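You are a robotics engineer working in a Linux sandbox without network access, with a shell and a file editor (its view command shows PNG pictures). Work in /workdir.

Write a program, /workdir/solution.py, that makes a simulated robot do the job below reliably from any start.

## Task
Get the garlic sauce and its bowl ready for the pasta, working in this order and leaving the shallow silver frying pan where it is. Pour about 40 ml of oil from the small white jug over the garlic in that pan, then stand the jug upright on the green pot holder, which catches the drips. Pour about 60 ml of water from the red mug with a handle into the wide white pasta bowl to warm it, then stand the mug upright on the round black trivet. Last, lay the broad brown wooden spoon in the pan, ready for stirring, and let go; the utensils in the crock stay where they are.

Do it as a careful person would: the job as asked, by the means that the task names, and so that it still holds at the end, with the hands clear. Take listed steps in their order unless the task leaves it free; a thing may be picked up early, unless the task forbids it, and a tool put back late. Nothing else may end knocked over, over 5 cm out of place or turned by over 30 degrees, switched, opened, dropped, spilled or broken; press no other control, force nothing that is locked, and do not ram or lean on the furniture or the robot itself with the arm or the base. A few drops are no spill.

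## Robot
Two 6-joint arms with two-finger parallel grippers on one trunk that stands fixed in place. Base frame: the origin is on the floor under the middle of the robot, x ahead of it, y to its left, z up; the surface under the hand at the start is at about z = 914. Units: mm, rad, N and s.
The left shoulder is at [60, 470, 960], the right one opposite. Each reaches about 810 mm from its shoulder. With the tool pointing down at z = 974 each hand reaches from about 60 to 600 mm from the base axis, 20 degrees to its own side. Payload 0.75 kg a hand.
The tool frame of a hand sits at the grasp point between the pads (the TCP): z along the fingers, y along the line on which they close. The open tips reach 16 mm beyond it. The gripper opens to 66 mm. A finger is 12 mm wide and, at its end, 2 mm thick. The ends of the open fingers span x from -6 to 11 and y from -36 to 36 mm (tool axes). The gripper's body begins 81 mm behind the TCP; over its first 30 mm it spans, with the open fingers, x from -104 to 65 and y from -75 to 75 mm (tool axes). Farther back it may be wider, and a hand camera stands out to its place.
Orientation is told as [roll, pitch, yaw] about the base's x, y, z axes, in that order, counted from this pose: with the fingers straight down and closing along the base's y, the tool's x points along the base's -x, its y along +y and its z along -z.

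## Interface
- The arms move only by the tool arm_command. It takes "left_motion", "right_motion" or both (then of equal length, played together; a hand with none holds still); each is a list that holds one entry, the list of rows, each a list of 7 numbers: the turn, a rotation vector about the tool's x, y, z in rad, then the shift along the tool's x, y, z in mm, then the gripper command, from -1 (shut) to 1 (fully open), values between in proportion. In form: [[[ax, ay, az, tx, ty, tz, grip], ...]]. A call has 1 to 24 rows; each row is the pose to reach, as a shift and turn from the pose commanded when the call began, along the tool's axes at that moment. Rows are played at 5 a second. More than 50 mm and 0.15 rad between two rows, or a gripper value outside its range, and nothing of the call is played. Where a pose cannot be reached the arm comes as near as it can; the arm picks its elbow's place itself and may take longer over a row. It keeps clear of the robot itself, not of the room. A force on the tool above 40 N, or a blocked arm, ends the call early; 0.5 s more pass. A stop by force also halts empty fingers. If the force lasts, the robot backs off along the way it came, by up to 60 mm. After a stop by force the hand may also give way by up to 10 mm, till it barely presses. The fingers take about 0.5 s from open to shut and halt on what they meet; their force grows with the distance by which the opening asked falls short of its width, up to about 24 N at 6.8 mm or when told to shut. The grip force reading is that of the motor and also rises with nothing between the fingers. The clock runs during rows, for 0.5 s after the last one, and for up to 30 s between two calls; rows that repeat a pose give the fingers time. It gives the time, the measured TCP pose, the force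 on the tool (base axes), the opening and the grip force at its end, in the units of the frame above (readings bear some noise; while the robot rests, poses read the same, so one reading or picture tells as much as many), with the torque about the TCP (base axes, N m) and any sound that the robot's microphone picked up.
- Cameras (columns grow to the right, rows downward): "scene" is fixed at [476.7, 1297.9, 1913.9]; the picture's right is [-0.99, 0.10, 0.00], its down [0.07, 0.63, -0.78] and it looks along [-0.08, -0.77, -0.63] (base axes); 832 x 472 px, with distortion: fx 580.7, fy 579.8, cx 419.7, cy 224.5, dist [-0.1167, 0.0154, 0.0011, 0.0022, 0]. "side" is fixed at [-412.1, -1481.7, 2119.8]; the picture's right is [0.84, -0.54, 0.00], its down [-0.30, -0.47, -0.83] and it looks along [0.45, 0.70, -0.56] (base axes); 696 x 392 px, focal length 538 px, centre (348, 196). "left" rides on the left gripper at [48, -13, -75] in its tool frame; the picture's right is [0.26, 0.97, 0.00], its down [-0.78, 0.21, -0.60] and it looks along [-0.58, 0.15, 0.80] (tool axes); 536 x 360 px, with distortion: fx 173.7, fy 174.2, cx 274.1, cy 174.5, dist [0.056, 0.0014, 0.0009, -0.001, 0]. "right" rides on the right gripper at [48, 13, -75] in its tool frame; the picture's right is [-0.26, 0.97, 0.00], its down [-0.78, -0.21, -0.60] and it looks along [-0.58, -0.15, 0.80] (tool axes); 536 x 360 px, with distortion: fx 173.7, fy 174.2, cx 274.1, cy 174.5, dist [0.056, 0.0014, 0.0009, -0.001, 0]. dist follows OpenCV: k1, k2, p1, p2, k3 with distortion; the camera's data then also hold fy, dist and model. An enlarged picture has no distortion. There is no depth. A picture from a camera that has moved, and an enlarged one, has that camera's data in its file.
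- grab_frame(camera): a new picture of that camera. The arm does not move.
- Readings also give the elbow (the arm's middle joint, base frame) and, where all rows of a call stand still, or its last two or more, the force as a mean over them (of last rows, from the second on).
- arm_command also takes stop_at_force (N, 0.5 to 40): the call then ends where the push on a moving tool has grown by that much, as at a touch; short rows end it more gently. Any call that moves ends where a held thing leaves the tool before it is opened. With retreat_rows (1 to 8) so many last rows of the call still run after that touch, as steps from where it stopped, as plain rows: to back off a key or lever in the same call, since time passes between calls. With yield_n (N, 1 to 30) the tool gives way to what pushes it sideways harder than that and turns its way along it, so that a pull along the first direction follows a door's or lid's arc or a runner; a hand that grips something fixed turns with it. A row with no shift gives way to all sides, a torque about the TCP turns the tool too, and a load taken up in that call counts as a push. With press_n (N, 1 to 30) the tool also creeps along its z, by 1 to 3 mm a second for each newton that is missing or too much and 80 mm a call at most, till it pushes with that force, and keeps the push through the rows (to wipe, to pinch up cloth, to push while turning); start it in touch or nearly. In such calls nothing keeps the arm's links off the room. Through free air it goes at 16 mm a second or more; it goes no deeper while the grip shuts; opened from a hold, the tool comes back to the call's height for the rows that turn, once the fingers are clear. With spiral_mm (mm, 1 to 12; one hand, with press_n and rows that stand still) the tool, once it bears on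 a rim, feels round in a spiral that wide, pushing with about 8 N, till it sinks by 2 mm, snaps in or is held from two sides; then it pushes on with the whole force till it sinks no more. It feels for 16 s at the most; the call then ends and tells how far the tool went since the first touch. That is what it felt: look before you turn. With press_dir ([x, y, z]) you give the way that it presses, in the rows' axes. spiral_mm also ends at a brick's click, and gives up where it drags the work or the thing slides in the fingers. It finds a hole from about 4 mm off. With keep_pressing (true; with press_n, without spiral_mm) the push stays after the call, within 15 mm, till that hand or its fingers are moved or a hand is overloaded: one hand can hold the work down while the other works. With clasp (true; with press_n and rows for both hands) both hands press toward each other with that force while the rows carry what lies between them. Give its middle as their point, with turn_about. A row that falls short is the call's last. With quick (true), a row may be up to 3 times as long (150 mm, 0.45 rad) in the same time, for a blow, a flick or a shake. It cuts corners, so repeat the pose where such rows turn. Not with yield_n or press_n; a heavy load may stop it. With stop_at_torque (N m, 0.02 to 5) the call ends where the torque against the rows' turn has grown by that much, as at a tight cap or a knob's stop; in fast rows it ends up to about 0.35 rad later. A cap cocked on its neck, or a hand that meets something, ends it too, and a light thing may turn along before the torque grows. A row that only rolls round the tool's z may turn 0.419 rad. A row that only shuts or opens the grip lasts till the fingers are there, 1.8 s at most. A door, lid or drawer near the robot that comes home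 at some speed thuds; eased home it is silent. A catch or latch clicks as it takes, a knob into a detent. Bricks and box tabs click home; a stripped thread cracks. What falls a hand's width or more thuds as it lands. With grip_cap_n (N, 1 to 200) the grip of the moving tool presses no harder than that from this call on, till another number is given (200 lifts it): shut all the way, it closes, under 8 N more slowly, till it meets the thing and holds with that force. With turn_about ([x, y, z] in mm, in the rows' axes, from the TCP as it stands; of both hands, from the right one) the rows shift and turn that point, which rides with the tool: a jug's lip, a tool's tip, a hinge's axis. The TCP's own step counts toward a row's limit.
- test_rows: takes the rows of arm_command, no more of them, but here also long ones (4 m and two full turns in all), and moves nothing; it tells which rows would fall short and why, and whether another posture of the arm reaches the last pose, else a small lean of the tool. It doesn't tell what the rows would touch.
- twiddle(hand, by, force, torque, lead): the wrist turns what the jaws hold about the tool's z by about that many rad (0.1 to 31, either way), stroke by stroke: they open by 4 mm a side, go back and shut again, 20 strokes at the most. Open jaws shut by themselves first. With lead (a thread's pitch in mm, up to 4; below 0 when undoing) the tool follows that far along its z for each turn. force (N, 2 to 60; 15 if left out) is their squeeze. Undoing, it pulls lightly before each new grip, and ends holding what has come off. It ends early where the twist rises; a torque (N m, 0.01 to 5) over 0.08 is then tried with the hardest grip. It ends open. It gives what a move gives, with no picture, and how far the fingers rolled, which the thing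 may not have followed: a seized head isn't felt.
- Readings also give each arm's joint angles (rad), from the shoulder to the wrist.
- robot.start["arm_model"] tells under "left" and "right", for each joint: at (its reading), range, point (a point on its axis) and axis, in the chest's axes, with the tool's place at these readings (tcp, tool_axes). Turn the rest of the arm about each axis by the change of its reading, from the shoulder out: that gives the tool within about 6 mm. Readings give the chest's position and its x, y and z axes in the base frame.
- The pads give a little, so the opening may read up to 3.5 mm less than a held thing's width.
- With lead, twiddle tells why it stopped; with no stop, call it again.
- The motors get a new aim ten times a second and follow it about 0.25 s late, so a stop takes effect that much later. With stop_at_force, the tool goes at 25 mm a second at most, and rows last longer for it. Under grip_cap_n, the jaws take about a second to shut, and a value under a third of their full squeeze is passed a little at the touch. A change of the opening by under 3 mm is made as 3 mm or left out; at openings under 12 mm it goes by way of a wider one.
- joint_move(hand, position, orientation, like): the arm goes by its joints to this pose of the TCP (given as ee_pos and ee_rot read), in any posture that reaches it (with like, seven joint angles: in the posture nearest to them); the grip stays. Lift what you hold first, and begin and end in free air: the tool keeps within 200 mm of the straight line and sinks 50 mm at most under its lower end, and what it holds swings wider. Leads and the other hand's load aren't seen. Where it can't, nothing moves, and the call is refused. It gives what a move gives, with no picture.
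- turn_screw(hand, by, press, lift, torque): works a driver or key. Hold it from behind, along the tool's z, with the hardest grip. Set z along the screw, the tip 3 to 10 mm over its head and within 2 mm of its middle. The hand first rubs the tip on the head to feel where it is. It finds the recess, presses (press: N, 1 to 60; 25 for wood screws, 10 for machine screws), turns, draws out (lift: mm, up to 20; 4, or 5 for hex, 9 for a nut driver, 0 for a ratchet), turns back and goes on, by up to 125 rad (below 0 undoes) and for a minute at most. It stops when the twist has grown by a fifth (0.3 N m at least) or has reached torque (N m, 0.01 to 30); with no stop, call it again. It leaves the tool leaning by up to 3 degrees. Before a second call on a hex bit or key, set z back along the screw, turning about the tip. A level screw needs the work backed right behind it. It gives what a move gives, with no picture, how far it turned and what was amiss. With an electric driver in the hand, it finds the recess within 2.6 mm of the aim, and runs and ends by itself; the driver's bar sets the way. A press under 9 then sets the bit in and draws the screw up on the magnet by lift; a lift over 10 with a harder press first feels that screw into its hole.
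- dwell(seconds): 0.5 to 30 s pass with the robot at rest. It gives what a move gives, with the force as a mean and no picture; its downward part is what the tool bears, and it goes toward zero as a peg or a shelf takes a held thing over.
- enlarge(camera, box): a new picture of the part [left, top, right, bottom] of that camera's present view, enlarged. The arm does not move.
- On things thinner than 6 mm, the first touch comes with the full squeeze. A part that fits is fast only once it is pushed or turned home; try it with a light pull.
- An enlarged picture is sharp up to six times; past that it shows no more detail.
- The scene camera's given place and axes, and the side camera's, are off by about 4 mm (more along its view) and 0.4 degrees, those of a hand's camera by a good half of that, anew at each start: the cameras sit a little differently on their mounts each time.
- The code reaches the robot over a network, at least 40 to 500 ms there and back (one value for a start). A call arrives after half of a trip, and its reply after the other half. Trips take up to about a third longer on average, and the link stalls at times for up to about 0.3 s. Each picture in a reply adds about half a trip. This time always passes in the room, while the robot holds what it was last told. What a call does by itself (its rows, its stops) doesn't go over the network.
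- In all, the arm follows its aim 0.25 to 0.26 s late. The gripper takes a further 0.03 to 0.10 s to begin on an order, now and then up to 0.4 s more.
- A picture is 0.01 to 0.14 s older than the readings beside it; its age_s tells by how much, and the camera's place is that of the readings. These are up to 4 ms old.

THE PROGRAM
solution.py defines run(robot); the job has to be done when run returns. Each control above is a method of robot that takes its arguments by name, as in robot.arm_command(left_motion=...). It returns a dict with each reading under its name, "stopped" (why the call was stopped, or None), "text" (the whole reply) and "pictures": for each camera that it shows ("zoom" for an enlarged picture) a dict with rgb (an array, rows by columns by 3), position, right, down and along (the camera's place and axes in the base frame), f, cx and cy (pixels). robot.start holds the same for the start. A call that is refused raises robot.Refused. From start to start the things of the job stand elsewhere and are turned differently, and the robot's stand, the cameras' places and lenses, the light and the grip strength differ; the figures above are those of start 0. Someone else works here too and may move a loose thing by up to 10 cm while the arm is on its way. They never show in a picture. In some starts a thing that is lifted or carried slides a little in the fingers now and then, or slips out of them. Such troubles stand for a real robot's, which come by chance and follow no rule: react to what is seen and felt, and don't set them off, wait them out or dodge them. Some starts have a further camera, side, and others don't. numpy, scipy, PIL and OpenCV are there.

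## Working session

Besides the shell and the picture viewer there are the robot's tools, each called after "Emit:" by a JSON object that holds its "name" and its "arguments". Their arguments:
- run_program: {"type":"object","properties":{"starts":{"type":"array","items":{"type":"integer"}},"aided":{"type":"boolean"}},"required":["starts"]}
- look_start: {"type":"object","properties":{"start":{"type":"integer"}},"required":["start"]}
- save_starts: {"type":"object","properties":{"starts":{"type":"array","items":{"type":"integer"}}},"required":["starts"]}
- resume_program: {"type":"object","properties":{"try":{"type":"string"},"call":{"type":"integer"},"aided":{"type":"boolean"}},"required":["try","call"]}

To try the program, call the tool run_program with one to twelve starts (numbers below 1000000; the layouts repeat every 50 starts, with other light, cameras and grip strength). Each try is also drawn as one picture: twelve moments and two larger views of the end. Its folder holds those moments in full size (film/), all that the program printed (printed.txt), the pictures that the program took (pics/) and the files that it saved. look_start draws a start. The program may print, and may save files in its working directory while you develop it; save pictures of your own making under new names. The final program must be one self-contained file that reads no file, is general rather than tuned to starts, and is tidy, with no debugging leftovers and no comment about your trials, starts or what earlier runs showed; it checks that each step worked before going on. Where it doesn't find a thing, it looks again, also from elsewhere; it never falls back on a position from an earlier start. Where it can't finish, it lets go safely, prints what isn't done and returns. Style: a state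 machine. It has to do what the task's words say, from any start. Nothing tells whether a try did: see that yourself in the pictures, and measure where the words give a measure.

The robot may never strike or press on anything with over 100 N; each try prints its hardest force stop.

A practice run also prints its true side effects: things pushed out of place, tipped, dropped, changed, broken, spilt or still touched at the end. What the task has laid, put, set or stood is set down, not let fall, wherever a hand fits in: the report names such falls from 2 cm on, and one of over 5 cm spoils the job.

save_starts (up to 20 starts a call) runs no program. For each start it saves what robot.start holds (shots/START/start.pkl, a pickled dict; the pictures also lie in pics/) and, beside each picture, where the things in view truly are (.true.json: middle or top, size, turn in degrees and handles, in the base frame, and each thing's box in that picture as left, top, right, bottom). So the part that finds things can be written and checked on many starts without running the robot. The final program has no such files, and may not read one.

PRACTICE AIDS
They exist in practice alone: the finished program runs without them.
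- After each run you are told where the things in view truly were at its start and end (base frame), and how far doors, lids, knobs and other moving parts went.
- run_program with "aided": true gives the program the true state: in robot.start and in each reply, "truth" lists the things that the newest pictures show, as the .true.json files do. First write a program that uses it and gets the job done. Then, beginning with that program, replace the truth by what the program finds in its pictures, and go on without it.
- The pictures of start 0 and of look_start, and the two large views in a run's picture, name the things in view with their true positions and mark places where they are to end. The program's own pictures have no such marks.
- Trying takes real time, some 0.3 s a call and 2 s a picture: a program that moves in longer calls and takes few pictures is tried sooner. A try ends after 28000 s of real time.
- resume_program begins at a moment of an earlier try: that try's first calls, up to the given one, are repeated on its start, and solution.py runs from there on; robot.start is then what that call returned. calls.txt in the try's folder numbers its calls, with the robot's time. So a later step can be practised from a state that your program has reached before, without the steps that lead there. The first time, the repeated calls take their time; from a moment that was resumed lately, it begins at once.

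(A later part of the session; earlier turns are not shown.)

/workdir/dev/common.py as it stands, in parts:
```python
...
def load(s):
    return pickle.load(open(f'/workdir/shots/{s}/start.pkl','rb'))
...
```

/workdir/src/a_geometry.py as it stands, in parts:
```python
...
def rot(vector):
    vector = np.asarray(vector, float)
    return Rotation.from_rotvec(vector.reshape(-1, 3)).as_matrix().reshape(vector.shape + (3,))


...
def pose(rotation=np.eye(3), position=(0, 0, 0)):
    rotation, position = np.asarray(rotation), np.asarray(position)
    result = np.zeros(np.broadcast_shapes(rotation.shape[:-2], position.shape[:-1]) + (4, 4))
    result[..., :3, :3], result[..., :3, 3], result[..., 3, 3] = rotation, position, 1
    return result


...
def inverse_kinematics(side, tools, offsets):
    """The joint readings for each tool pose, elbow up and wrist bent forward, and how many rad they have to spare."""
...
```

```bash
cd /workdir/dev; export OMP_NUM_THREADS=1; cat > t107.py <<'EOF'
from lib import *
for d,i in (('063_start209',24),('062_start184',44),('062_start180',143)):
    M=pickle.load(open('/workdir/runs/'+d+'/moves.pkl','rb')); m=M[i]; r=m['read']; a=np.array(m['args']['left_motion'][0]); C=m['before']['left']
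    P=C@pose(rot(a[:,:3]),a[:,3:6]); J=inverse_kinematics('left',P,np.zeros(6))[0]
    print(d,'t before',M[i-1]['read']['t'],'t stop',r['t'],r['stopped'][:20],'pos',r['left_ee_pos'],'grip',M[i-1]['read']['left_grip_force'])
    n=int(r['stopped'].split()[3])
    for k in range(max(n-5,0),min(n+1,len(a))): print('  ',k+1,P[k,:3,3].round(),np.degrees(J[k]).round(1))
    print('  read',np.degrees(np.delete(r['left_joint angles'],2)).round(1))
    print([l.strip() for l in open('/workdir/runs/'+d+'/calls.txt') if M[i-2]['read']['t']-.1<=float(l.split()[1])<=r['t']+.1])
EOF
python3 t107.py; ls ../runs/063_start209/film
```

```text
063_start209 t before 92.8 t stop 100.2 stopped in row 18 (l pos [352.5, 119.1, 1106.5] grip 32.6
   14 [ 339.  149. 1135.] [ 49.9   5.8  69.3  -1.8  91.7 -44.7]
   15 [ 335.  139. 1135.] [ 50.8   6.9  67.8  -1.2  92.1 -47.7]
   16 [ 342.  130. 1127.] [ 50.9   8.6  67.4  -1.3  90.3 -47.4]
   17 [ 349.  122. 1117.] [ 51.   10.3  66.8  -1.5  89.1 -47.3]
   18 [ 355.  114. 1108.] [ 51.1  12.1  66.1  -1.6  88.  -47.3]
   19 [ 361.  106. 1099.] [ 51.1  14.   65.2  -1.7  87.  -47.2]
  read [ 50.9  11.7  66.8  -1.5  88.9 -47.2]
['42 87.7 s arm_command', '43 88.0 s grab_frame', '44 88.7 s enlarge', '45 89.2 s enlarge', '46 92.8 s arm_command', '47 93.2 s grab_frame', '48 93.8 s enlarge', '49 94.3 s enlarge', '50 100.2 s arm_command']
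062_start184 t before 151.5 t stop 156.5 stopped in row 6 (le pos [396.8, 236.1, 1109.9] grip 31.2
   2 [ 396.  237. 1091.] [39.3  4.  80.  -9.3 87.7 28.8]
   3 [ 397.  235. 1095.] [39.4  5.4 77.5 -9.5 90.  28.6]
   4 [ 398.  235. 1102.] [39.5  6.3 74.9 -9.6 92.4 28.3]
   5 [ 398.  235. 1114.] [39.6  6.7 72.1 -9.8 94.8 28. ]
   6 [ 397.  235. 1126.] [ 39.7   7.2  69.1 -10.   97.3  27.7]
   7 [ 397.  235. 1138.] [ 39.8   7.8  65.9 -10.2  99.8  27.4]
  read [39.4  6.8 72.7 -9.5 94.8 28.1]
['77 145.9 s arm_command', '78 146.3 s grab_frame', '79 147.0 s enlarge', '80 147.9 s enlarge', '81 151.5 s arm_command', '82 151.9 s grab_frame', '83 152.6 s enlarge', '84 153.2 s enlarge', '85 156.5 s arm_command']
062_start180 t before 525.6 t stop 538.3 stopped in row 21 (l pos [413.7, 122.6, 1136.7] grip 32.7
   17 [ 430.  109. 1136.] [ 43.6  12.2  65.2   1.8  71.6 168.4]
   18 [ 422.  115. 1142.] [ 44.   10.7  65.7   1.2  73.1 168.7]
   19 [ 414.  121. 1149.] [ 44.4   9.3  66.1   0.5  74.7 169.1]
   20 [ 406.  127. 1156.] [ 44.8   7.9  66.4  -0.1  76.4 169.4]
   21 [ 412.  140. 1156.] [ 43.2   6.6  68.4  -0.2  75.2 169.6]
   22 [ 415.  152. 1155.] [ 41.9   5.3  70.2  -0.3  74.8 169.9]
  read [ 44.3  10.4  66.2   0.4  76.2 169.1]
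['281 518.4 s arm_command', '282 518.7 s grab_frame', '283 519.2 s enlarge', '284 519.6 s enlarge', '285 525.6 s arm_command', '286 525.9 s grab_frame', '287 526.6 s enlarge', '288 527.0 s enlarge', '289 538.3 s arm_command']
00_0s.png
01_35s.png
02_74s.png
03_112s.png
04_147s.png
05_201s.png
06_270s.png
07_325s.png
08_404s.png
09_455s.png
10_501s.png
11_551s.png
```

View /workdir/runs/063_start209/film.png

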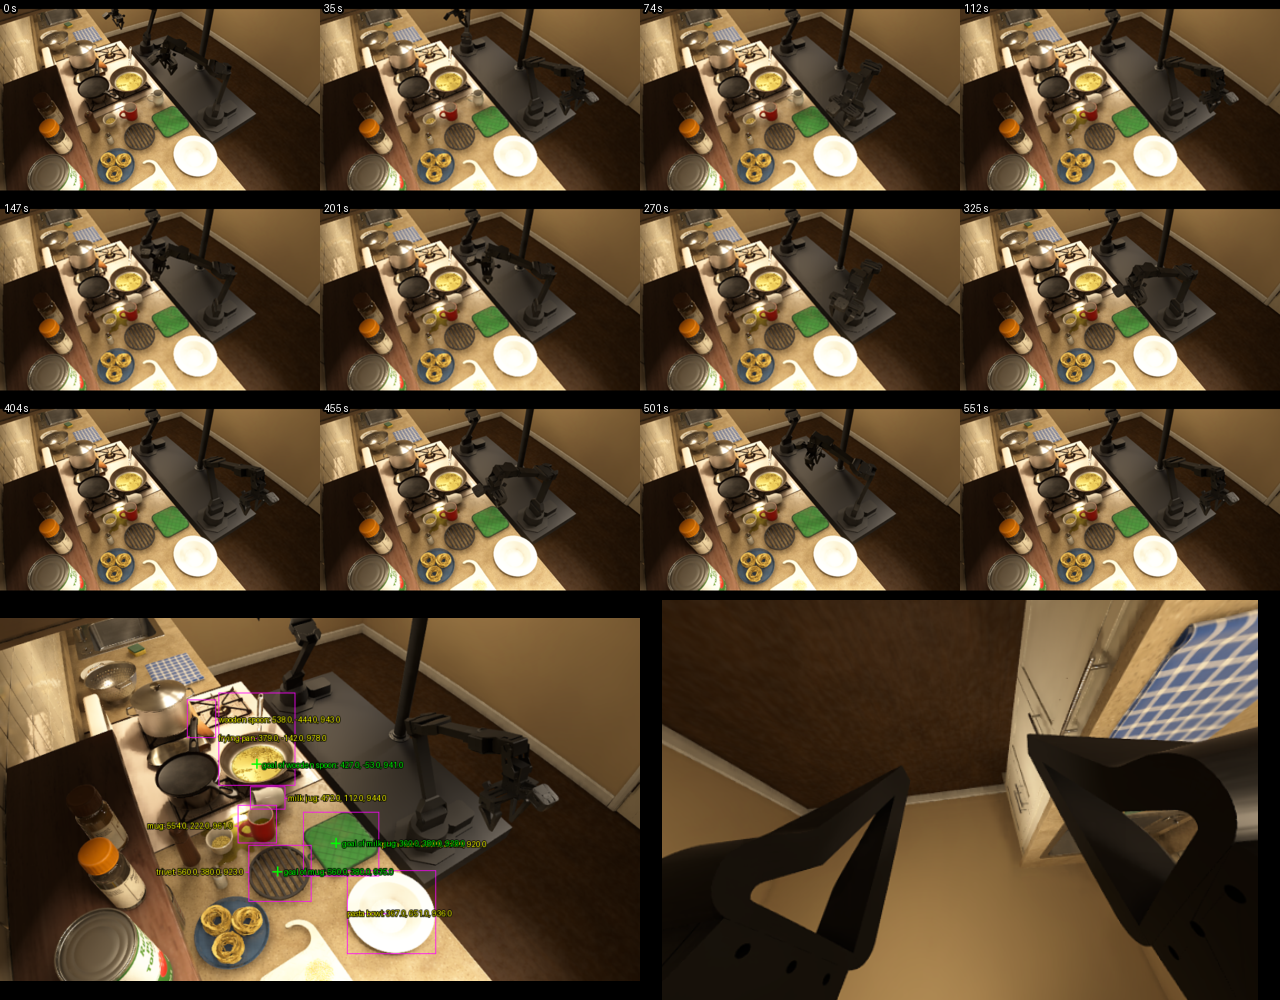

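```bash
cd /workdir && wc -l src/* && cat src/h_cook.py
```

```text
   183 src/a_geometry.py
   223 src/b_pictures.py
   219 src/c_shapes.py
   194 src/d_search.py
   247 src/e_arm.py
   322 src/f_plan.py
   127 src/g_kitchen.py
   302 src/h_cook.py
   301 src/i_program.py
  2118 total
# ---------------------------------------------------------------- skills

# Postures, as joint angles: out of the way, five views that set all joints differently, and views over the worktop.
PARK = np.array([-1.5, -0.6, 1.7, 0, 1.7, 0])
VIEWS = np.array([[0.1, -0.45, 1.55, 0, 1.4, 0], [0.75, -0.3, 1.35, 0.6, 1.75, 1.3], [0.65, -0.3, 1.35, -0.6, 1.75, -1.5],
                  [0.5, -0.45, 1.6, 0.1, 1.1, 2.9], [0.9, -0.25, 1.45, -0.3, 1.0, -2.6]])
LOOKOUTS = np.array([[waist, -0.1, 1.25, 0, bend, 0] for bend in (1.5, 1.95) for waist in (0.1, 0.65, -0.45, 1.05)])
LOW_LOOKOUT = np.array([-0.92, 2.32, 0, 0.78, 0])    # all joints but the waist
POUR_TILTS = (1.02, 1.47)
LIFT = 45


class Cook:
    """What the robot can do. Each skill raises Trouble if it does not work out."""

    def __init__(self, robot):
        self.link = Link(robot)
        self.arms = {side: Arm(self.link, side) for side in SHOULDER}
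        self.kitchen = Kitchen(self.link, self.arms)
        self.places, self.searches = self.kitchen.places, Counter()
        self.tipped = None    # the pour along whose path the held vessel is tilted, and how it lay in the hand at first

    # with empty hands

    def calibrate(self, arm):
        arm.line_views.clear()
        pictures = []
        for joints in VIEWS:
            arm.swing(joints)
            pictures.append(arm.picture())
            arm.sight_lines(pictures[-1])
        arm.sight_fingertips(pictures)
        arm.search_errors()
        arm.swing(PARK)

    def travel(self, arm, joints):
        """Swing to a posture, by way of high ones if the direct way is not free."""
        def high(posture):
            return np.r_[posture[0], -0.45, 1.45, posture[3], min(posture[4], 1.7), posture[5]]

        start, blocks = arm.joints, self.kitchen.blocks()
        if abs(joints - start).max() < 0.06:
            return
        for way in ([joints], [high(joints), joints], [high(start), joints], [high(start), high(joints), joints]):
            postures = np.concatenate([np.linspace(a, b, 30) for a, b in zip([start] + way, way)])
            free = arm_clearance(arm.side, postures, arm.tool_at(postures), blocks)
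            if (free > np.minimum(35, np.where(np.arange(len(free)) < len(free) / 2, free[0], free[-1]) - 3)).all():
                break
        for posture in way:
            arm.swing(posture)

    def back_off(self, arm):
        """Let go of whatever is between the fingers, and draw them out from among the things."""
        arm.load, self.tipped = None, None
        if arm.grip == -1 and arm.gap > 2:
            arm.set_grip(max(arm.gap + 10, Vessel.opening), 5)
        for height in (70, 45):
            if arm.tool[2, 3] < COUNTER + 160 and arm.joints_for(hover(arm.tool, height))[1] > 0:
                return arm.go(hover(arm.tool, height), mm=8)

    def search(self, shape, side):
        """Look for a thing with the hand's camera and the fixed ones. Each search begins at another lookout."""
        arm = self.arms[side]
        self.searches[shape] += 1
        for joints in np.roll(LOOKOUTS, 1 - self.searches[shape], axis=0):
            self.travel(arm, joints)
            if arm.grip < 1:
                arm.set_grip(66)
            views = [arm.overview()] + ([] if isinstance(shape, Utensil) else self.kitchen.views())
            if self.kitchen.find(shape, views, worktop(side)):
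                return self.look_across(arm, shape) if isinstance(shape, Utensil) else None
        raise NotFound(f"the {shape.name} was not found")

    def look_across(self, arm, utensil):
        """Measure how a utensil is rolled, which shows well only from low down."""
        place = self.places[utensil]
        self.travel(arm, np.r_[MIRROR[arm.side] * bearing(place[:3, 3] - SHOULDER[arm.side]), LOW_LOOKOUT])
        picture = arm.picture(apply(place, utensil.grown(30)))
        fit = fit_utensil(picture, utensil, place @ pose(spin(X, np.add.outer([0, np.pi], [0, 0.25, -0.25, 0.5, -0.5]).ravel())), 10)
        note("across", utensil.name, "support %.2f" % fit.support, "shift", difference(place, fit.pose) * [57, 57, 57, 1, 1, 1], fit.pose[:3, 2], picture=picture, shape=utensil, frame=fit.pose)
        if fit.support > utensil.least_support:
            self.places[utensil] = fit.pose

    def look_at(self, arm, thing, doubt):
        """Measure a resting thing with the hand's camera; its pose as seen from this hand."""
        place, tool = self.places[thing], arm.tool
        picture = arm.picture(apply(place, thing.hull))
        if isinstance(thing, Utensil):
            fit = fit_utensil(picture, thing, [place, place @ pose(spin(X, np.pi))][:1 + (doubt > 8)], doubt)
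        elif doubt > 8:
            fit = recognise(picture, thing, place, 0.03, doubt)
        else:
            fit = fit_shape(picture, thing, place, np.diag([0.012, 0.012, 0.05, doubt, doubt, 0.7 * doubt]))
        note("look", thing.name, "support %.2f" % fit.support, "shift", difference(place, fit.pose) * [57, 57, 57, 1, 1, 1], picture=picture, shape=thing, frame=fit.pose)
        if fit.support < thing.least_support:
            del self.places[thing]
            raise Trouble(f"the {thing.name} is not where it was")
        if isinstance(thing, Vessel):
            arm.sight(picture, fit.pose, upright(fit.pose, place[2, 3]), [0.02, 0.02, 1, 50, 50, 3])
        seen = arm.tool @ inv(tool) @ fit.pose
        self.places[thing] = upright(seen, place[2, 3]) if isinstance(thing, Vessel) else seen
        return seen

    def approach(self, leg):
        planner, tool = leg.planner, self.places[leg.planner.thing] @ leg.grasp
        heights = [h for h in (130, 105, 80) if planner.margin(np.array([[hover(tool, h), hover(tool)]]))[0] > 0] + [55]
        self.travel(planner.arm, planner.arm.joints_for(hover(tool, heights[0] + 8))[0])
        self.look_at(planner.arm, planner.thing, 12)

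    def take(self, leg):
        """Steer the fingers to the grasp by sight, and shut them."""
        arm, thing = leg.planner.arm, leg.planner.thing
        seen = self.places[thing]
        arm.set_grip(thing.opening)
        for height in (50, 0) if isinstance(thing, Vessel) else (50, 22, 0):
            for _ in range(4):
                aim = hover(seen @ leg.grasp, height)
                arm.go(aim, mm=12)
                may_touch = isinstance(thing, Utensil) and not height    # the tips may stand on what it lies on
                arm.settle(hover(aim, max((arm.tool - aim)[2, 3], 0) * may_touch))
                seen = self.look_at(arm, thing, 4)
                miss = difference(np.eye(4), inv(arm.tool) @ hover(seen @ leg.grasp, height))
                note("miss", miss * [57, 57, 57, 1, 1, 1], self.link.readings[arm.side + "_contact_force"])
                distance = norm(miss[3:] * [1, 1, 0.5])
                if distance < 2.5 + height / 30 and norm(miss[:3]) < 0.035:
                    break
        if distance > thing.play:
            raise Trouble(f"the fingers did not get round the {thing.name}")
        arm.set_grip(0, 5)
        note("gap", arm.gap)
        arm.load = Load(thing, inv(arm.tool) @ seen)
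        if not thing.gaps[0] < arm.gap < thing.gaps[1] or not self.feel(arm):
            arm.load = None
            del self.places[thing]
            raise Trouble(f"the fingers missed the {thing.name}")

    # with a load

    @staticmethod
    def holds(arm):
        return arm.load is not None and arm.gap > 1.5

    @staticmethod
    def on_edge(arm):
        """Whether a utensil has rolled so that the pads hold its faces. It is safe there, but the camera can't measure it."""
        return isinstance(arm.load.thing, Utensil) and arm.gap < 14

    def feel(self, arm):
        """Measure how the held thing lies in the fingers; whether the picture shows a firm hold."""
        thing, frame, tool = arm.load.thing, arm.carried, arm.tool
        if not self.holds(arm):
            raise Trouble(f"the {thing.name} slipped out of the fingers")
        if self.on_edge(arm):
            along = unit(arm.load.in_tool[:3, 0] * [1, 0, 1])
            rolled = np.column_stack([along, np.cross(Y, along), Y])
            arm.load = Load(thing, pose(rolled, -rolled @ thing.hold[:3, 3]), True)
            return True
        picture = arm.picture()
        fit = fit_in_hand(picture, thing, frame, tool)
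        shown, by_the_brim = fit.support > 0.26, False
        frame = fit.pose if shown else frame
        if shown and isinstance(thing, Vessel):
            close_ups = self.kitchen.views(apply(frame, 1.2 * thing.hull - 0.2 * thing.middle), masked=False)
            frame = fit_from_aside(picture, close_ups, thing, frame, tool)
            by_the_brim = apply(inv(frame) @ tool, 16 * Z)[2] > thing.height - 9
        note("in hand", "support %.2f" % fit.support, difference(np.eye(4), inv(arm.carried) @ frame)[:3] * 57, difference(fit.pose, frame)[:3] * 57, "tip", apply(inv(frame) @ tool, 7 * Z), "tilt %.1f gap %.1f" % (np.degrees(tilt_of(frame)), arm.gap), picture=picture, shape=thing, frame=frame)
        arm.load = Load(thing, inv(tool) @ frame, shown and not by_the_brim)
        return arm.load.firm

    @staticmethod
    def is_awkward(arm):
        """Whether the fresh hold is unfit for carrying: at the end of the arm's reach, or with a fingertip barely on the edge."""
        thing, grasp = arm.load.thing, inv(arm.load.in_tool)
        if isinstance(thing, Vessel):
            return lever(arm.side, arm.joints) > LONGEST_LEVER or np.pi - tilt_of(grasp) > 0.8
        depths = apply(grasp, [(3, side * arm.gap / 2, 16) for side in (1, -1)])[:, 2] * np.sign(grasp[2, 2])
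        note("depths", depths)
        return depths.min() < 5 < np.ptp(depths) and not Cook.on_edge(arm)

    def draw_out(self, planner):
        """Draw the pinched thing into the open and toward the shoulder, and let go of it there."""
        arm, thing, in_tool, start = planner.arm, planner.thing, planner.arm.load.in_tool, planner.arm.tool
        place, arm.load = self.places.pop(thing), None
        steps = planner.slide(start, place, self.kitchen.stove[0, 3] - FRONT_EDGE)
        note("slide", steps[-1])
        arm.follow(shifted(start, np.vstack([np.linspace(0, steps[0], 4), steps])))
        if isinstance(thing, Vessel):
            self.places[thing] = upright(arm.tool @ in_tool, COUNTER)
        self.back_off(arm)

    def lift(self, planner):
        """Lift the thing gently, square to it and toward the shoulder if the arm is stretched; how far it slid in the fingers."""
        arm, before, pulls = planner.arm, planner.arm.load.in_tool, np.array([0, 15, 30, 50])
        up = arm.carried[:3, 2] * np.sign(arm.carried[2, 2]) if abs(arm.carried[2, 2]) > 0.8 else -arm.tool[:3, 2]
        ends = shifted(arm.tool, LIFT * up + np.outer(pulls, homeward(arm.side, arm.tool[:3, 3])))[:, None]
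        margins = planner.margin(ends, ends @ arm.load.in_tool if isinstance(planner.thing, Vessel) else None)
        arm.bear(between(arm.tool, ends[np.argmax(np.minimum(margins, 0.3) - pulls / 1000), 0], 5, 0.1), 0.008)
        self.feel(arm)
        return norm(apply(arm.load.in_tool - before, planner.thing.middle))

    def carry(self, planner, end, short):
        """Carry the held thing toward a pose, and stop so many mm short of it."""
        arm = planner.arm
        for care in np.arange(2, planner.care - 0.6, -0.5):
            frames = Planner(arm, planner.thing, planner.blocks, care).route(inv(arm.load.in_tool), arm.carried, end)
            if frames is not None:
                far = np.flatnonzero(norm((frames - end)[:, :3, 3], axis=1) >= short)
                arm.bear(frames[:far.max(initial=0) + 1] @ inv(arm.load.in_tool), 0.025)
                return self.feel(arm)
        raise Trouble(f"no way was found for the {planner.thing.name}")

    def tip(self, arm, pour, tilt, speed=0.07):
        """Tilt the held vessel along the pour's path, let it come to rest, and see how it hangs."""
        if not arm.load.firm:
            raise Trouble(f"the {arm.load.thing.name} has slid in the fingers")
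        self.tipped = self.tipped or (pour, arm.load.in_tool)
        arm.follow(tilting(arm.load.thing, pour, arm.tool, arm.load.in_tool, tilt, speed))
        self.feel(arm)

    def tip_back(self, arm):
        """Bring the tilted vessel level. If it has slid so that this is out of reach, the hand goes back as it came."""
        pour, as_it_came = self.tipped
        ways = [tilting(arm.load.thing, pour, arm.tool, in_tool, 0.0, 0.07) for in_tool in (arm.load.in_tool, as_it_came)]
        arm.go(max(ways, key=lambda way: min(arm.joints_for(way)[1].min(), 0)), 48, 0.1)
        self.tipped = None
        self.feel(arm)

    def steady(self, planner):
        """Bring the held thing level and clear of what is under it."""
        arm = planner.arm
        self.feel(arm)
        if self.tipped and tilt_of(arm.carried) > 0.25:
            self.tip_back(arm)
        elif arm.load.firm and arm.carried[2, 3] < COUNTER + (40 if isinstance(arm.load.thing, Vessel) else 75):
            self.lift(planner)
        self.tipped = None

    def gauge(self, arm, pour, expected, doubt):
        """Read the held vessel's filling at the tilts that bring the liquid's edge to each of its marks."""
        vessel, volume, scores = arm.load.thing, expected, []
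        inside = vessel.inner_wall(np.array([[30], [vessel.height]]), around(12)).reshape(-1, 3)
        for mark in vessel.marks:
            self.tip(arm, pour, vessel.tilt_for(pour.lip, volume, mark))
            picture = arm.picture(apply(arm.carried, inside))
            scores.append(filling_scores(picture, vessel, arm.carried) * arm.load.firm)
            readings = read_filling(scores, expected, doubt)
            volume = np.nanmedian(np.r_[readings, volume])
            note("gauge", mark, tilt_of(arm.carried), VOLUMES[scores[-1].argmax()], scores[-1].max(), picture=picture, shape=vessel, frame=arm.carried)
        return readings

    def pour_down_to(self, arm, pour, capacity):
        """Ease the vessel to the tilt at which it has this capacity, as far as the range allows; the capacity reached."""
        vessel, in_tool, tilts = arm.load.thing, arm.load.in_tool, np.linspace(*POUR_TILTS, 40)
        tilt = np.interp(-capacity, [-vessel.capacity(pour.lip, tilt) for tilt in tilts], tilts)
        self.tip(arm, pour, tilt - 0.04, 0.025)
        lag = np.clip(tilt - 0.04 - tilt_of(arm.tool @ in_tool), 0, 0.03)
        self.tip(arm, pour, tilt + lag, 0.025)
        self.link.move("dwell", seconds=3)
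        note("PEAK", np.degrees(tilt), np.degrees(tilt_of(arm.carried)), np.degrees(lag))
        return vessel.capacity(pour.lip, np.clip(tilt_of(arm.carried), tilt - 0.04, tilt + 0.04))

    def lower(self, arm, frame, deepest=25):
        """Lower the held thing until it rests, which should be in this pose. The soft arm then lags behind its aim."""
        tool = frame @ inv(arm.load.in_tool)
        arm.bear(between(arm.tool, shifted(tool, 10 * Z), 5, 0.1), 0.008)
        for depth in np.arange(-7, deepest, 3):
            before = arm.tool[2, 3]
            arm.follow([shifted(tool, -depth * Z)] * 2)
            height = arm.tool[2, 3] - tool[2, 3]
            note("lower", depth, (arm.tool - tool)[:3, 3], self.link.readings[arm.side + "_contact_force"])
            if height + depth > 3.5 + max(height, 0) / 2 and before - arm.tool[2, 3] < 1.5:
                return arm.follow([arm.tool] * 2)
        raise Trouble(f"nothing was felt under the {arm.load.thing.name}")

    def set_down(self, arm, frame):
        """Stand the held vessel down. If it hangs askew, it is levelled only once the edge of its foot is down."""
        vessel, hanging = arm.load.thing, arm.carried
        if tilt_of(hanging) > 0.08:
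            edge = polar(vessel.profile(0), bearing(-hanging[2, :3]))
            arm.bear(between(arm.tool, shifted(arm.tool, apply(frame, edge) - apply(hanging, edge)), 5, 0.1), 0.008)
        self.lower(arm, frame)
        self.feel(arm)
        if tilt_of(arm.carried) > 0.15:
            raise Trouble(f"the {vessel.name} does not stand level")
        self.places[vessel] = upright(arm.carried, frame[2, 3])
        self.back_off(arm)

    def lay_down(self, arm, frame):
        """Lay the held utensil down: by feel if it is on edge, else by sight. It may roll flat as it touches."""
        utensil, tool = arm.load.thing, frame @ inv(arm.load.in_tool)
        if self.on_edge(arm):
            self.lower(arm, shifted(frame, 15 * Z), 50)
        else:
            arm.go(shifted(tool, 8 * Z), mm=5)
            with suppress(Trouble):
                arm.go([shifted(tool, -2 * Z)] * 3, mm=3)
        note("laid", (arm.tool - tool)[:3, 3], arm.gap)
        flat = frame @ pose(spin(X, -np.arctan2(frame[2, 1], frame[2, 2])))
        self.places[utensil] = shifted(flat, -28 * abs(frame[2, 1]) * Z)
        self.back_off(arm)
```

```bash
cd /workdir && cat src/i_program.py && cat dev/final.sh dev/mk.sh dev/ss.sh
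```

```text
# ---------------------------------------------------------------- the state machine

class State(Enum):
    CALIBRATE = auto()
    SURVEY = auto()
    PLAN = auto()
    APPROACH = auto()
    TAKE = auto()
    CARRY = auto()
    GAUGE = auto()
    POUR = auto()
    PLACE = auto()
    RECOVER = auto()
    GIVE_UP = auto()
    END = auto()


@dataclass
class Dose:
    """A pour, and what is known of it so far. All but `amount` are volumes as the gauge reads them."""
    liquid: str
    target: Dish
    amount: float
    scale: float                # ml for each unit of the gauge
    usual: float                # the filling to expect
    clings: float               # what stays in the vessel beyond its capacity
    full: np.ndarray = None     # the readings before the first round
    capacity: float = None      # that which the last round went down to, if it ran to its end
    poured: float = 0.0
    rounds: int = 0
    checked: bool = True        # whether the gauge was read after the last round

    @property
    def missing(self):
        return self.amount / self.scale - self.poured

    @property
    def left(self):
        return self.usual if self.full is None else self.full.mean() - self.poured

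    @property
    def done(self):
        return self.checked and (self.missing < 0.07 * self.amount or self.rounds > 4)

    def begin_round(self):
        """The capacity to go down to. Each round aims a little short, since too much can't be taken back."""
        self.capacity, self.checked, self.rounds = None, False, self.rounds + 1
        return self.left - 0.88 * self.missing - self.clings

    def end_round(self, capacity):
        self.capacity, self.poured = capacity, max(self.poured, self.full.mean() - capacity - self.clings)

    def read(self, readings):
        """Take in what the gauge shows. The reckoning from the tilt counts as one more reading."""
        seen, self.checked = np.isfinite(readings), True
        if self.full is None:
            self.full = np.where(seen, readings, np.median(readings[seen]) if seen.any() else self.usual)
        elif self.capacity is not None:
            differences = (self.full - readings)[seen]
            self.poured = np.median([*differences[abs(differences - self.poured) < 22], self.poured])
            self.clings = self.left - self.capacity
        elif seen.any() and self.rounds:
            self.poured = max(self.poured, np.median((self.full - readings)[seen]))


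@dataclass
class Job:
    """What is to be done with one thing, and the arm on its side."""
    thing: object
    side: str
    goal: Dish
    dose: Dose = None
    placed: bool = False    # whether the thing was set down gently after it was last taken

    @property
    def pours(self):
        return self.dose is not None and not self.dose.done


class Program:
    PATIENCE = 10    # troubles and changes of plan, for each job
    TIME = 1300      # seconds, after which the work is broken off

    def __init__(self, robot):
        self.cook = Cook(robot)
        self.arms, self.kitchen, self.places = self.cook.arms, self.cook.kitchen, self.cook.places
        self.jobs = [Job(JUG, "left", HOLDER, Dose("oil", PAN, 40, scale=0.92, usual=88, clings=3)),
                     Job(MUG, "left", TRIVET, Dose("water", BOWL, 60, scale=0.96, usual=105, clings=6)),
                     Job(SPOON, "right", PAN)]
        self.job, self.leg, self.calibrated, self.setbacks = self.jobs[0], None, set(), Counter()

    def run(self):
        state = State.CALIBRATE
        while state is not State.END:
            note("STATE", state.name, self.job.thing.name)
            try:
                state = getattr(self, state.name.lower())()
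            except (Trouble, self.cook.link.robot.Refused) as trouble:
                print(f"{state.name}: {trouble}")
                state = self.again(State.RECOVER, getattr(trouble, "weight", 1))
            if self.cook.link.readings["t"] > self.TIME and state not in (State.PLACE, State.END):
                state = State.GIVE_UP
        for job in self.jobs:
            if job.dose and job.dose.missing > 0.2 * job.dose.amount:
                print(f"Not done: about {job.dose.missing:.0f} ml of {job.dose.liquid} are missing in the {job.dose.target.name}.")
            if not self.is_on_goal(job):
                print(f"Not done: the {job.thing.name} is not known to rest on the {job.goal.name}.")

    def again(self, state, weight=1):
        self.setbacks[self.job.thing] += weight
        return state if self.setbacks[self.job.thing] <= self.PATIENCE else State.GIVE_UP

    @property
    def arm(self):
        """The arm of the present leg."""
        return self.leg.planner.arm if self.leg else self.arms[self.job.side]

    def is_on_goal(self, job):
        if job.thing not in self.places or job.goal not in self.places or self.arm.load and self.arm.load.thing is job.thing:
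            return False
        place, goal = self.places[job.thing], self.places[job.goal]
        return apart(place, goal) < (55 if isinstance(job.thing, Vessel) else job.goal.reach)

    def is_done(self, job):
        return not job.pours and job.placed and self.is_on_goal(job)

    def has_moved(self, dish):
        return self.kitchen.has_moved(dish, self.kitchen.views() + [self.arm.overview()])

    # the states

    def calibrate(self):
        """Learn each arm's errors while the other is parked."""
        self.arms["right"].swing(PARK)
        for side, arm in self.arms.items():
            if side not in self.calibrated:
                self.cook.calibrate(arm)
                self.calibrated.add(side)
        return State.SURVEY

    def survey(self):
        """With the arms out of the way, see where the things are, and take up the first job that is open."""
        self.park()
        views = self.kitchen.views()
        for shape in (PAN, BOWL, TRIVET, HOLDER, MUG, JUG):
            side = "right" if shape is PAN else "left"
            if shape in self.places:
                self.kitchen.has_moved(shape, views)
            elif not self.kitchen.find(shape, views, worktop(side)):
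                self.cook.search(shape, side)
                self.park()
        open_jobs = [job for job in self.jobs if not self.is_done(job)]
        if not open_jobs:
            return State.END
        self.job, self.leg = open_jobs[0], None
        if self.job.thing not in self.places:
            self.cook.search(self.job.thing, self.job.side)
        return State.SURVEY if self.is_done(self.job) else State.PLAN

    def plan(self):
        """Choose the next leg. A thing that has slid too far in the fingers for the job is put down, to be taken anew."""
        job, load = self.job, self.arm.load
        goals = self.kitchen.goals(job.thing, job.goal, job.side)
        pouring = (job.dose.target, self.places[job.dose.target], POUR_TILTS) if job.pours else None
        leg = self.cheapest_leg(goals, pouring) if not load or load.firm else None
        leg = leg or self.way_out()
        if leg.planner.arm is not self.arm:
            self.park()
        self.leg = leg
        return State.CARRY if load else State.APPROACH

    def approach(self):
        planned = self.places[self.job.thing]
        self.cook.approach(self.leg)
        change = difference(planned, self.places[self.job.thing])
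        as_planned = norm(change[:3]) < (0.15 if isinstance(self.job.thing, Vessel) else 0.05) and norm(change[3:]) < 18
        return State.TAKE if as_planned else self.again(State.PLAN)

    def take(self):
        """Take the thing up. If it can't be carried safely so, it is only drawn out or put back, to be taken anew."""
        thing, self.job.placed = self.job.thing, False
        place, choosy = self.places[thing], self.setbacks[thing] < self.PATIENCE / 2
        self.cook.take(self.leg)
        if self.leg.place is None or choosy and self.cook.is_awkward(self.arm) and can_slide(thing, place):
            self.cook.draw_out(self.leg.planner)
            return self.again(State.SURVEY)
        slid = self.cook.lift(self.leg.planner) > 11 and isinstance(thing, Vessel)
        if not self.arm.load.firm or choosy and slid:
            self.leg = self.leg._replace(pour=None, place=self.places[thing])
            return State.PLACE
        return State.PLAN

    def carry(self):
        """Carry the thing to where it pours or is set down, and make sure that its destination is still there."""
        job, leg = self.job, self.leg
        end, short = (tilted(job.thing, leg.pour, 0.0), 0) if leg.pour else (leg.place, LIFT)
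        self.cook.carry(leg.planner, end, short)
        if self.has_moved(job.dose.target if leg.pour else job.goal):
            return self.again(State.PLAN)
        return State.GAUGE if leg.pour else State.PLACE

    def gauge(self):
        dose = self.job.dose
        readings = self.cook.gauge(self.arm, self.leg.pour, dose.left, 30 if dose.capacity is None else 10)
        dose.read(readings)
        note("DOSE", readings, dose.poured, dose.clings)
        if not dose.done:
            return State.POUR
        print(f"About {dose.scale * dose.poured:.0f} ml of {dose.liquid} were poured into the {dose.target.name}.")
        self.cook.tip_back(self.arm)
        return State.PLAN

    def pour(self):
        dose = self.job.dose
        if self.has_moved(dose.target):
            raise Trouble(f"the {dose.target.name} has been moved")
        dose.end_round(self.cook.pour_down_to(self.arm, self.leg.pour, dose.begin_round()))
        return State.GAUGE

    def place(self):
        (self.cook.set_down if isinstance(self.job.thing, Vessel) else self.cook.lay_down)(self.arm, self.leg.place)
        self.job.placed = True
        self.cook.look_at(self.arm, self.job.thing, 12)
        return State.SURVEY if self.is_done(self.job) else self.again(State.SURVEY)

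    def recover(self):
        """Get back to a state from which to plan anew: the thing level in the hand, or the hands empty and clear."""
        if len(self.calibrated) < len(self.arms):
            return State.CALIBRATE
        if self.cook.holds(self.arm):
            self.cook.steady(self.leg.planner)
            return State.PLAN
        if self.arm.load:
            self.places.pop(self.job.thing, None)
        self.cook.back_off(self.arm)
        return State.SURVEY

    def give_up(self):
        """Put back what is still in the hand, or else set it down where it is, and clear the hands."""
        arm, thing = self.arm, self.job.thing
        for step in (self.put_back, self.put_back, self.put_down, self.put_down):
            with suppress(Trouble):
                if self.cook.holds(arm):
                    step(arm, thing)
        with suppress(Trouble):
            if not self.cook.holds(arm):
                self.cook.back_off(arm)
                self.park()
        return State.END

    # shared steps

    def cheapest_leg(self, goals, pouring):
        """Narrower margins and changes of grasp are for when nothing else will do."""
        thing, load = self.job.thing, self.arm.load
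        blocks, rests = self.kitchen.blocks(thing), self.kitchen.rests(thing)
        start, held = (self.arm.carried, inv(load.in_tool)) if load else (self.places[thing], None)
        arms = sorted(self.arms.values(), key=lambda arm: arm is not self.arm)
        least, best = np.inf, None
        for care, regrasps in ((1, 0), (0.5, 0), (0, 0), (1, 1), (0.5, 1), (0, 1), (-0.5, 0), (-0.5, 1)):
            penalty = (3 if load else 6) * (1 - care)
            if penalty + 7 * regrasps + 4 < least and (len(rests.frames) or not regrasps):
                planners = [Planner(arm, thing, blocks, care) for arm in arms[:1 + regrasps]]
                cost, leg = next_leg(planners, start, goals, rests if regrasps else NOWHERE, pouring, held)
                note("plan", care, regrasps, cost, describe(leg))
                if cost + penalty < least:
                    least, best = cost + penalty, leg
        return best

    def way_out(self):
        """A leg that leaves the held thing where it was taken from, or else on its goal. With empty hands, a mere grasp."""
        job, load, place = self.job, self.arm.load, self.places[self.job.thing]
        goals = self.kitchen.goals(job.thing, job.goal, job.side) if load else NOWHERE
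        frames = np.concatenate([place[None], goals.frames])
        stands = Stands(frames, np.r_[0, goals.costs + 10 * job.pours] + apart(frames, self.arm.carried if load else place) / 30)
        leg = (load or can_slide(job.thing, place)) and self.cheapest_leg(stands, None)
        if not leg:
            if not load:
                del self.places[job.thing]
            raise Trouble(f"no way was found for the {job.thing.name}")
        return leg if load else leg._replace(place=None)

    def put_back(self, arm, thing):
        self.cook.steady(self.leg.planner)
        self.leg = self.way_out()
        self.cook.carry(self.leg.planner, self.leg.place, LIFT)
        self.cook.lower(arm, self.leg.place)
        self.cook.back_off(arm)

    def put_down(self, arm, thing):
        frame = level(thing, arm.carried)
        self.cook.lower(arm, shifted(frame, -15 * Z), frame[2, 3] - PLATE)
        self.cook.back_off(arm)

    def park(self):
        for arm in self.arms.values():
            self.cook.travel(arm, PARK)


def run(robot):
    Program(robot).run()
#!/bin/sh
# builds the final program: no hook, no notes
cd /workdir; cat src/[a-y]_*.py | grep -v '^ *note(' > ${1:-solution.py}; python3 dev/chk.py ${1:-solution.py} 1
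python3 - ${1:-solution.py} <<'PY'
import ast,sys
src=open(sys.argv[1]).read(); tree=ast.parse(src)
for f in ast.walk(tree):
    if isinstance(f,ast.FunctionDef):
        st={n.id for n in ast.walk(f) if isinstance(n,ast.Name) and isinstance(n.ctx,ast.Store)}|{a.arg for a in f.args.args}
        ld={n.id for n in ast.walk(f) if isinstance(n,ast.Name) and isinstance(n.ctx,ast.Load)}
        u=st-ld-{'_','self'}
        if u: print('unused in',f.name,u)
L=src.split('\n'); print(len(L),'lines; long:',[(i+1,len(l)) for i,l in enumerate(L) if len(l)>130])
PY
#!/bin/sh
cd /workdir; cat src/[a-y]_*.py dev/hook.py dev/$1 > solution.py; python3 dev/chk.py solution.py
#!/bin/sh
# very short summary of runs
for d in /workdir/runs/$1*; do echo "== $d $(tail -1 $d/calls.txt | cut -d' ' -f2)s"; grep -e DOSE $d/notes.txt | cut -c15- | sed 's/  */ /g' | awk '{$NF=sprintf("%.0f",$NF); $(NF-1)=sprintf("%.0f",$(NF-1)); printf "%s; ",$0}'; echo; cut -c1-150 $d/printed.txt | head -${2:-8}; done
```

```bash
cd /workdir && ls runs | tail -12; grep -n -e lower -e laid -e STATE runs/063_start202/notes.txt | tail -120 | cut -c1-170 | head -70
```

```text
062_start184
062_start189
063_start180
063_start202
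063_start205
063_start207
063_start209
063_start212
063_start213
063_start216
063_start218
063_start234
542:387  210 lower 47 [  1.33   1.59 -47.65] [-0.8, 0.4, 5.7] 
543:387  210 STATE RECOVER spoon 
544:388  210 STATE PLAN spoon 
546:388  210 STATE CARRY spoon 
548:389  211 STATE PLACE spoon 
549:391  211 lower -7 [0.05 0.03 4.15] [-0.8, -1.0, -2.4] 
550:392  211 lower -4 [-1.56  0.21 -2.76] [25.0, 16.6, 3.3] 
551:393  211 lower -1 [ 0.87 -0.3   3.73] [18.0, 11.7, -0.7] 
552:394  211 lower 2 [ -0.53  -1.03 -10.21] [3.9, 1.5, 5.5] 
553:395  211 lower 5 [ 0.44  0.11 -7.73] [0.2, 0.3, -8.0] 
554:396  211 lower 8 [ -0.38  -0.28 -11.13] [25.4, 15.1, 2.2] 
555:397  211 lower 11 [ 1.08  1.07 -9.03] [22.1, 13.8, 2.5] 
556:398  211 lower 14 [ -0.85  -0.76 -15.2 ] [8.7, 4.9, 3.6] 
557:399  211 lower 17 [ -0.21  -0.02 -23.91] [-19.9, -13.1, -3.1] 
558:400  211 lower 20 [ -0.54   0.07 -22.11] [24.0, 14.4, 1.2] 
559:401  211 lower 23 [ -1.2   -1.52 -26.72] [18.6, 12.3, 0.0] 
560:402  211 lower 26 [ -1.56  -0.45 -31.77] [-15.3, -10.7, -2.1] 
561:403  211 lower 29 [ -0.08   0.43 -30.1 ] [-8.5, -6.3, -0.9] 
562:404  211 lower 32 [ -1.71  -1.12 -37.68] [8.3, 5.8, 4.7] 
563:405  211 lower 35 [ -1.99  -0.34 -42.65] [-21.7, -14.4, -3.2] 
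564:406  211 lower 38 [  1.42  -0.41 -40.56] [18.2, 12.2, 1.7] 
565:407  211 lower 41 [ -1.98  -0.83 -45.96] [22.7, 13.7, -1.5] 
566:408  211 lower 44 [  0.04   0.08 -44.37] [3.2, 2.6, -3.1] 
567:409  211 lower 47 [  0.53   0.1  -47.92] [-12.4, -7.4, 2.8] 
568:409  211 STATE RECOVER spoon 
569:410  211 STATE PLAN spoon 
571:410  211 STATE CARRY spoon 
573:411  211 STATE PLACE spoon 
574:413  211 lower -7 [0.47 0.28 3.68] [-0.4, 0.5, -0.8] 
575:414  211 lower -4 [-0.23 -0.23  1.39] [27.2, 16.8, 3.2] 
576:415  211 lower -1 [-0.05 -0.49  1.81] [-0.1, -0.9, -4.7] 
577:416  211 lower 2 [-0.46  0.12 -7.1 ] [4.4, 2.5, 6.5] 
578:417  211 lower 5 [ -1.16   0.52 -13.59] [-20.2, -12.6, -4.8] 
579:418  211 lower 8 [ 1.15  1.05 -9.05] [20.3, 13.3, -0.5] 
580:419  211 lower 11 [ -1.38  -1.14 -14.57] [15.4, 9.0, -2.1] 
581:420  211 lower 14 [ -0.25  -0.5  -13.08] [-8.8, -6.6, -3.3] 
582:421  211 lower 17 [ -1.75   0.11 -26.61] [3.2, 1.6, 5.8] 
583:422  211 lower 20 [ -2.03  -0.14 -27.01] [-11.5, -7.9, -4.5] 
584:423  211 lower 23 [ -0.82  -0.33 -26.63] [10.1, 7.8, 4.9] 
585:424  211 lower 26 [ -0.26  -1.27 -31.67] [-13.4, -9.5, -0.9] 
586:425  211 lower 29 [ -1.54   1.63 -36.32] [18.9, 11.7, -1.9] 
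587:426  211 lower 32 [ -1.39  -0.19 -32.62] [11.6, 7.7, -5.2] 
588:427  211 lower 35 [  0.08  -0.52 -35.22] [-18.5, -11.0, -2.5] 
589:428  211 lower 38 [ -1.42   0.58 -44.34] [5.1, 1.5, 5.7] 
590:429  211 lower 41 [ -1.    -0.32 -44.94] [-1.9, -1.0, -1.9] 
591:430  212 lower 44 [  0.56   0.37 -43.51] [11.5, 8.5, 1.8] 
592:431  212 lower 47 [  0.68  -1.24 -47.76] [12.9, 8.7, 9.7] 
593:431  212 STATE RECOVER spoon 
594:432  212 STATE PLAN spoon 
596:432  212 STATE CARRY spoon 
598:433  212 STATE PLACE spoon 
599:435  212 lower -7 [ 1.86  0.11 10.15] [12.4, 9.5, -2.8] 
600:436  212 lower -4 [-0.38 -1.44  1.63] [19.6, 12.1, 5.1] 
601:437  212 lower -1 [-0.78  0.5  -0.19] [-10.7, -7.3, -2.6] 
602:438  212 lower 2 [ 0.64 -1.25 -4.46] [-1.5, 0.0, 4.0] 
603:439  212 lower 5 [ -0.6   -0.68 -10.26] [8.5, 4.9, 5.0] 
604:440  212 lower 8 [-0.44  1.69 -9.33] [7.4, 5.9, -1.7] 
605:441  212 lower 11 [ -1.98  -0.03 -14.43] [11.0, 7.2, 5.7] 
606:442  212 lower 14 [  0.14   0.98 -21.87] [-20.6, -12.0, -3.9] 
607:443  212 lower 17 [ -0.29  -0.93 -19.5 ] [24.4, 16.2, 0.9] 
608:444  212 lower 20 [ -1.01   1.19 -21.07] [15.3, 9.2, -0.1] 
609:445  212 lower 23 [ -0.57   0.49 -26.73] [-10.1, -6.9, -1.1] 
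610:446  212 lower 26 [ -0.95  -0.72 -33.21] [12.9, 8.4, 4.0] 
611:447  212 lower 29 [ -2.04   0.85 -32.9 ] [3.4, 0.7, -4.0] 
612:448  212 lower 32 [ -1.3    1.09 -32.02] [-4.6, -1.2, -2.3] 
613:449  212 lower 35 [ -0.42  -0.49 -43.34] [-5.3, -3.7, 1.0] 
614:450  212 lower 38 [ -0.67  -0.88 -40.07] [23.7, 15.8, -0.2] 
615:451  212 lower 41 [ -2.09   0.96 -43.17] [16.5, 9.5, 2.5] 
616:452  212 lower 44 [ -0.91  -0.05 -47.63] [-20.4, -11.1, -1.6] 
617:453  212 lower 47 [  0.33  -0.1  -47.83] [17.2, 12.6, 7.7] 
```

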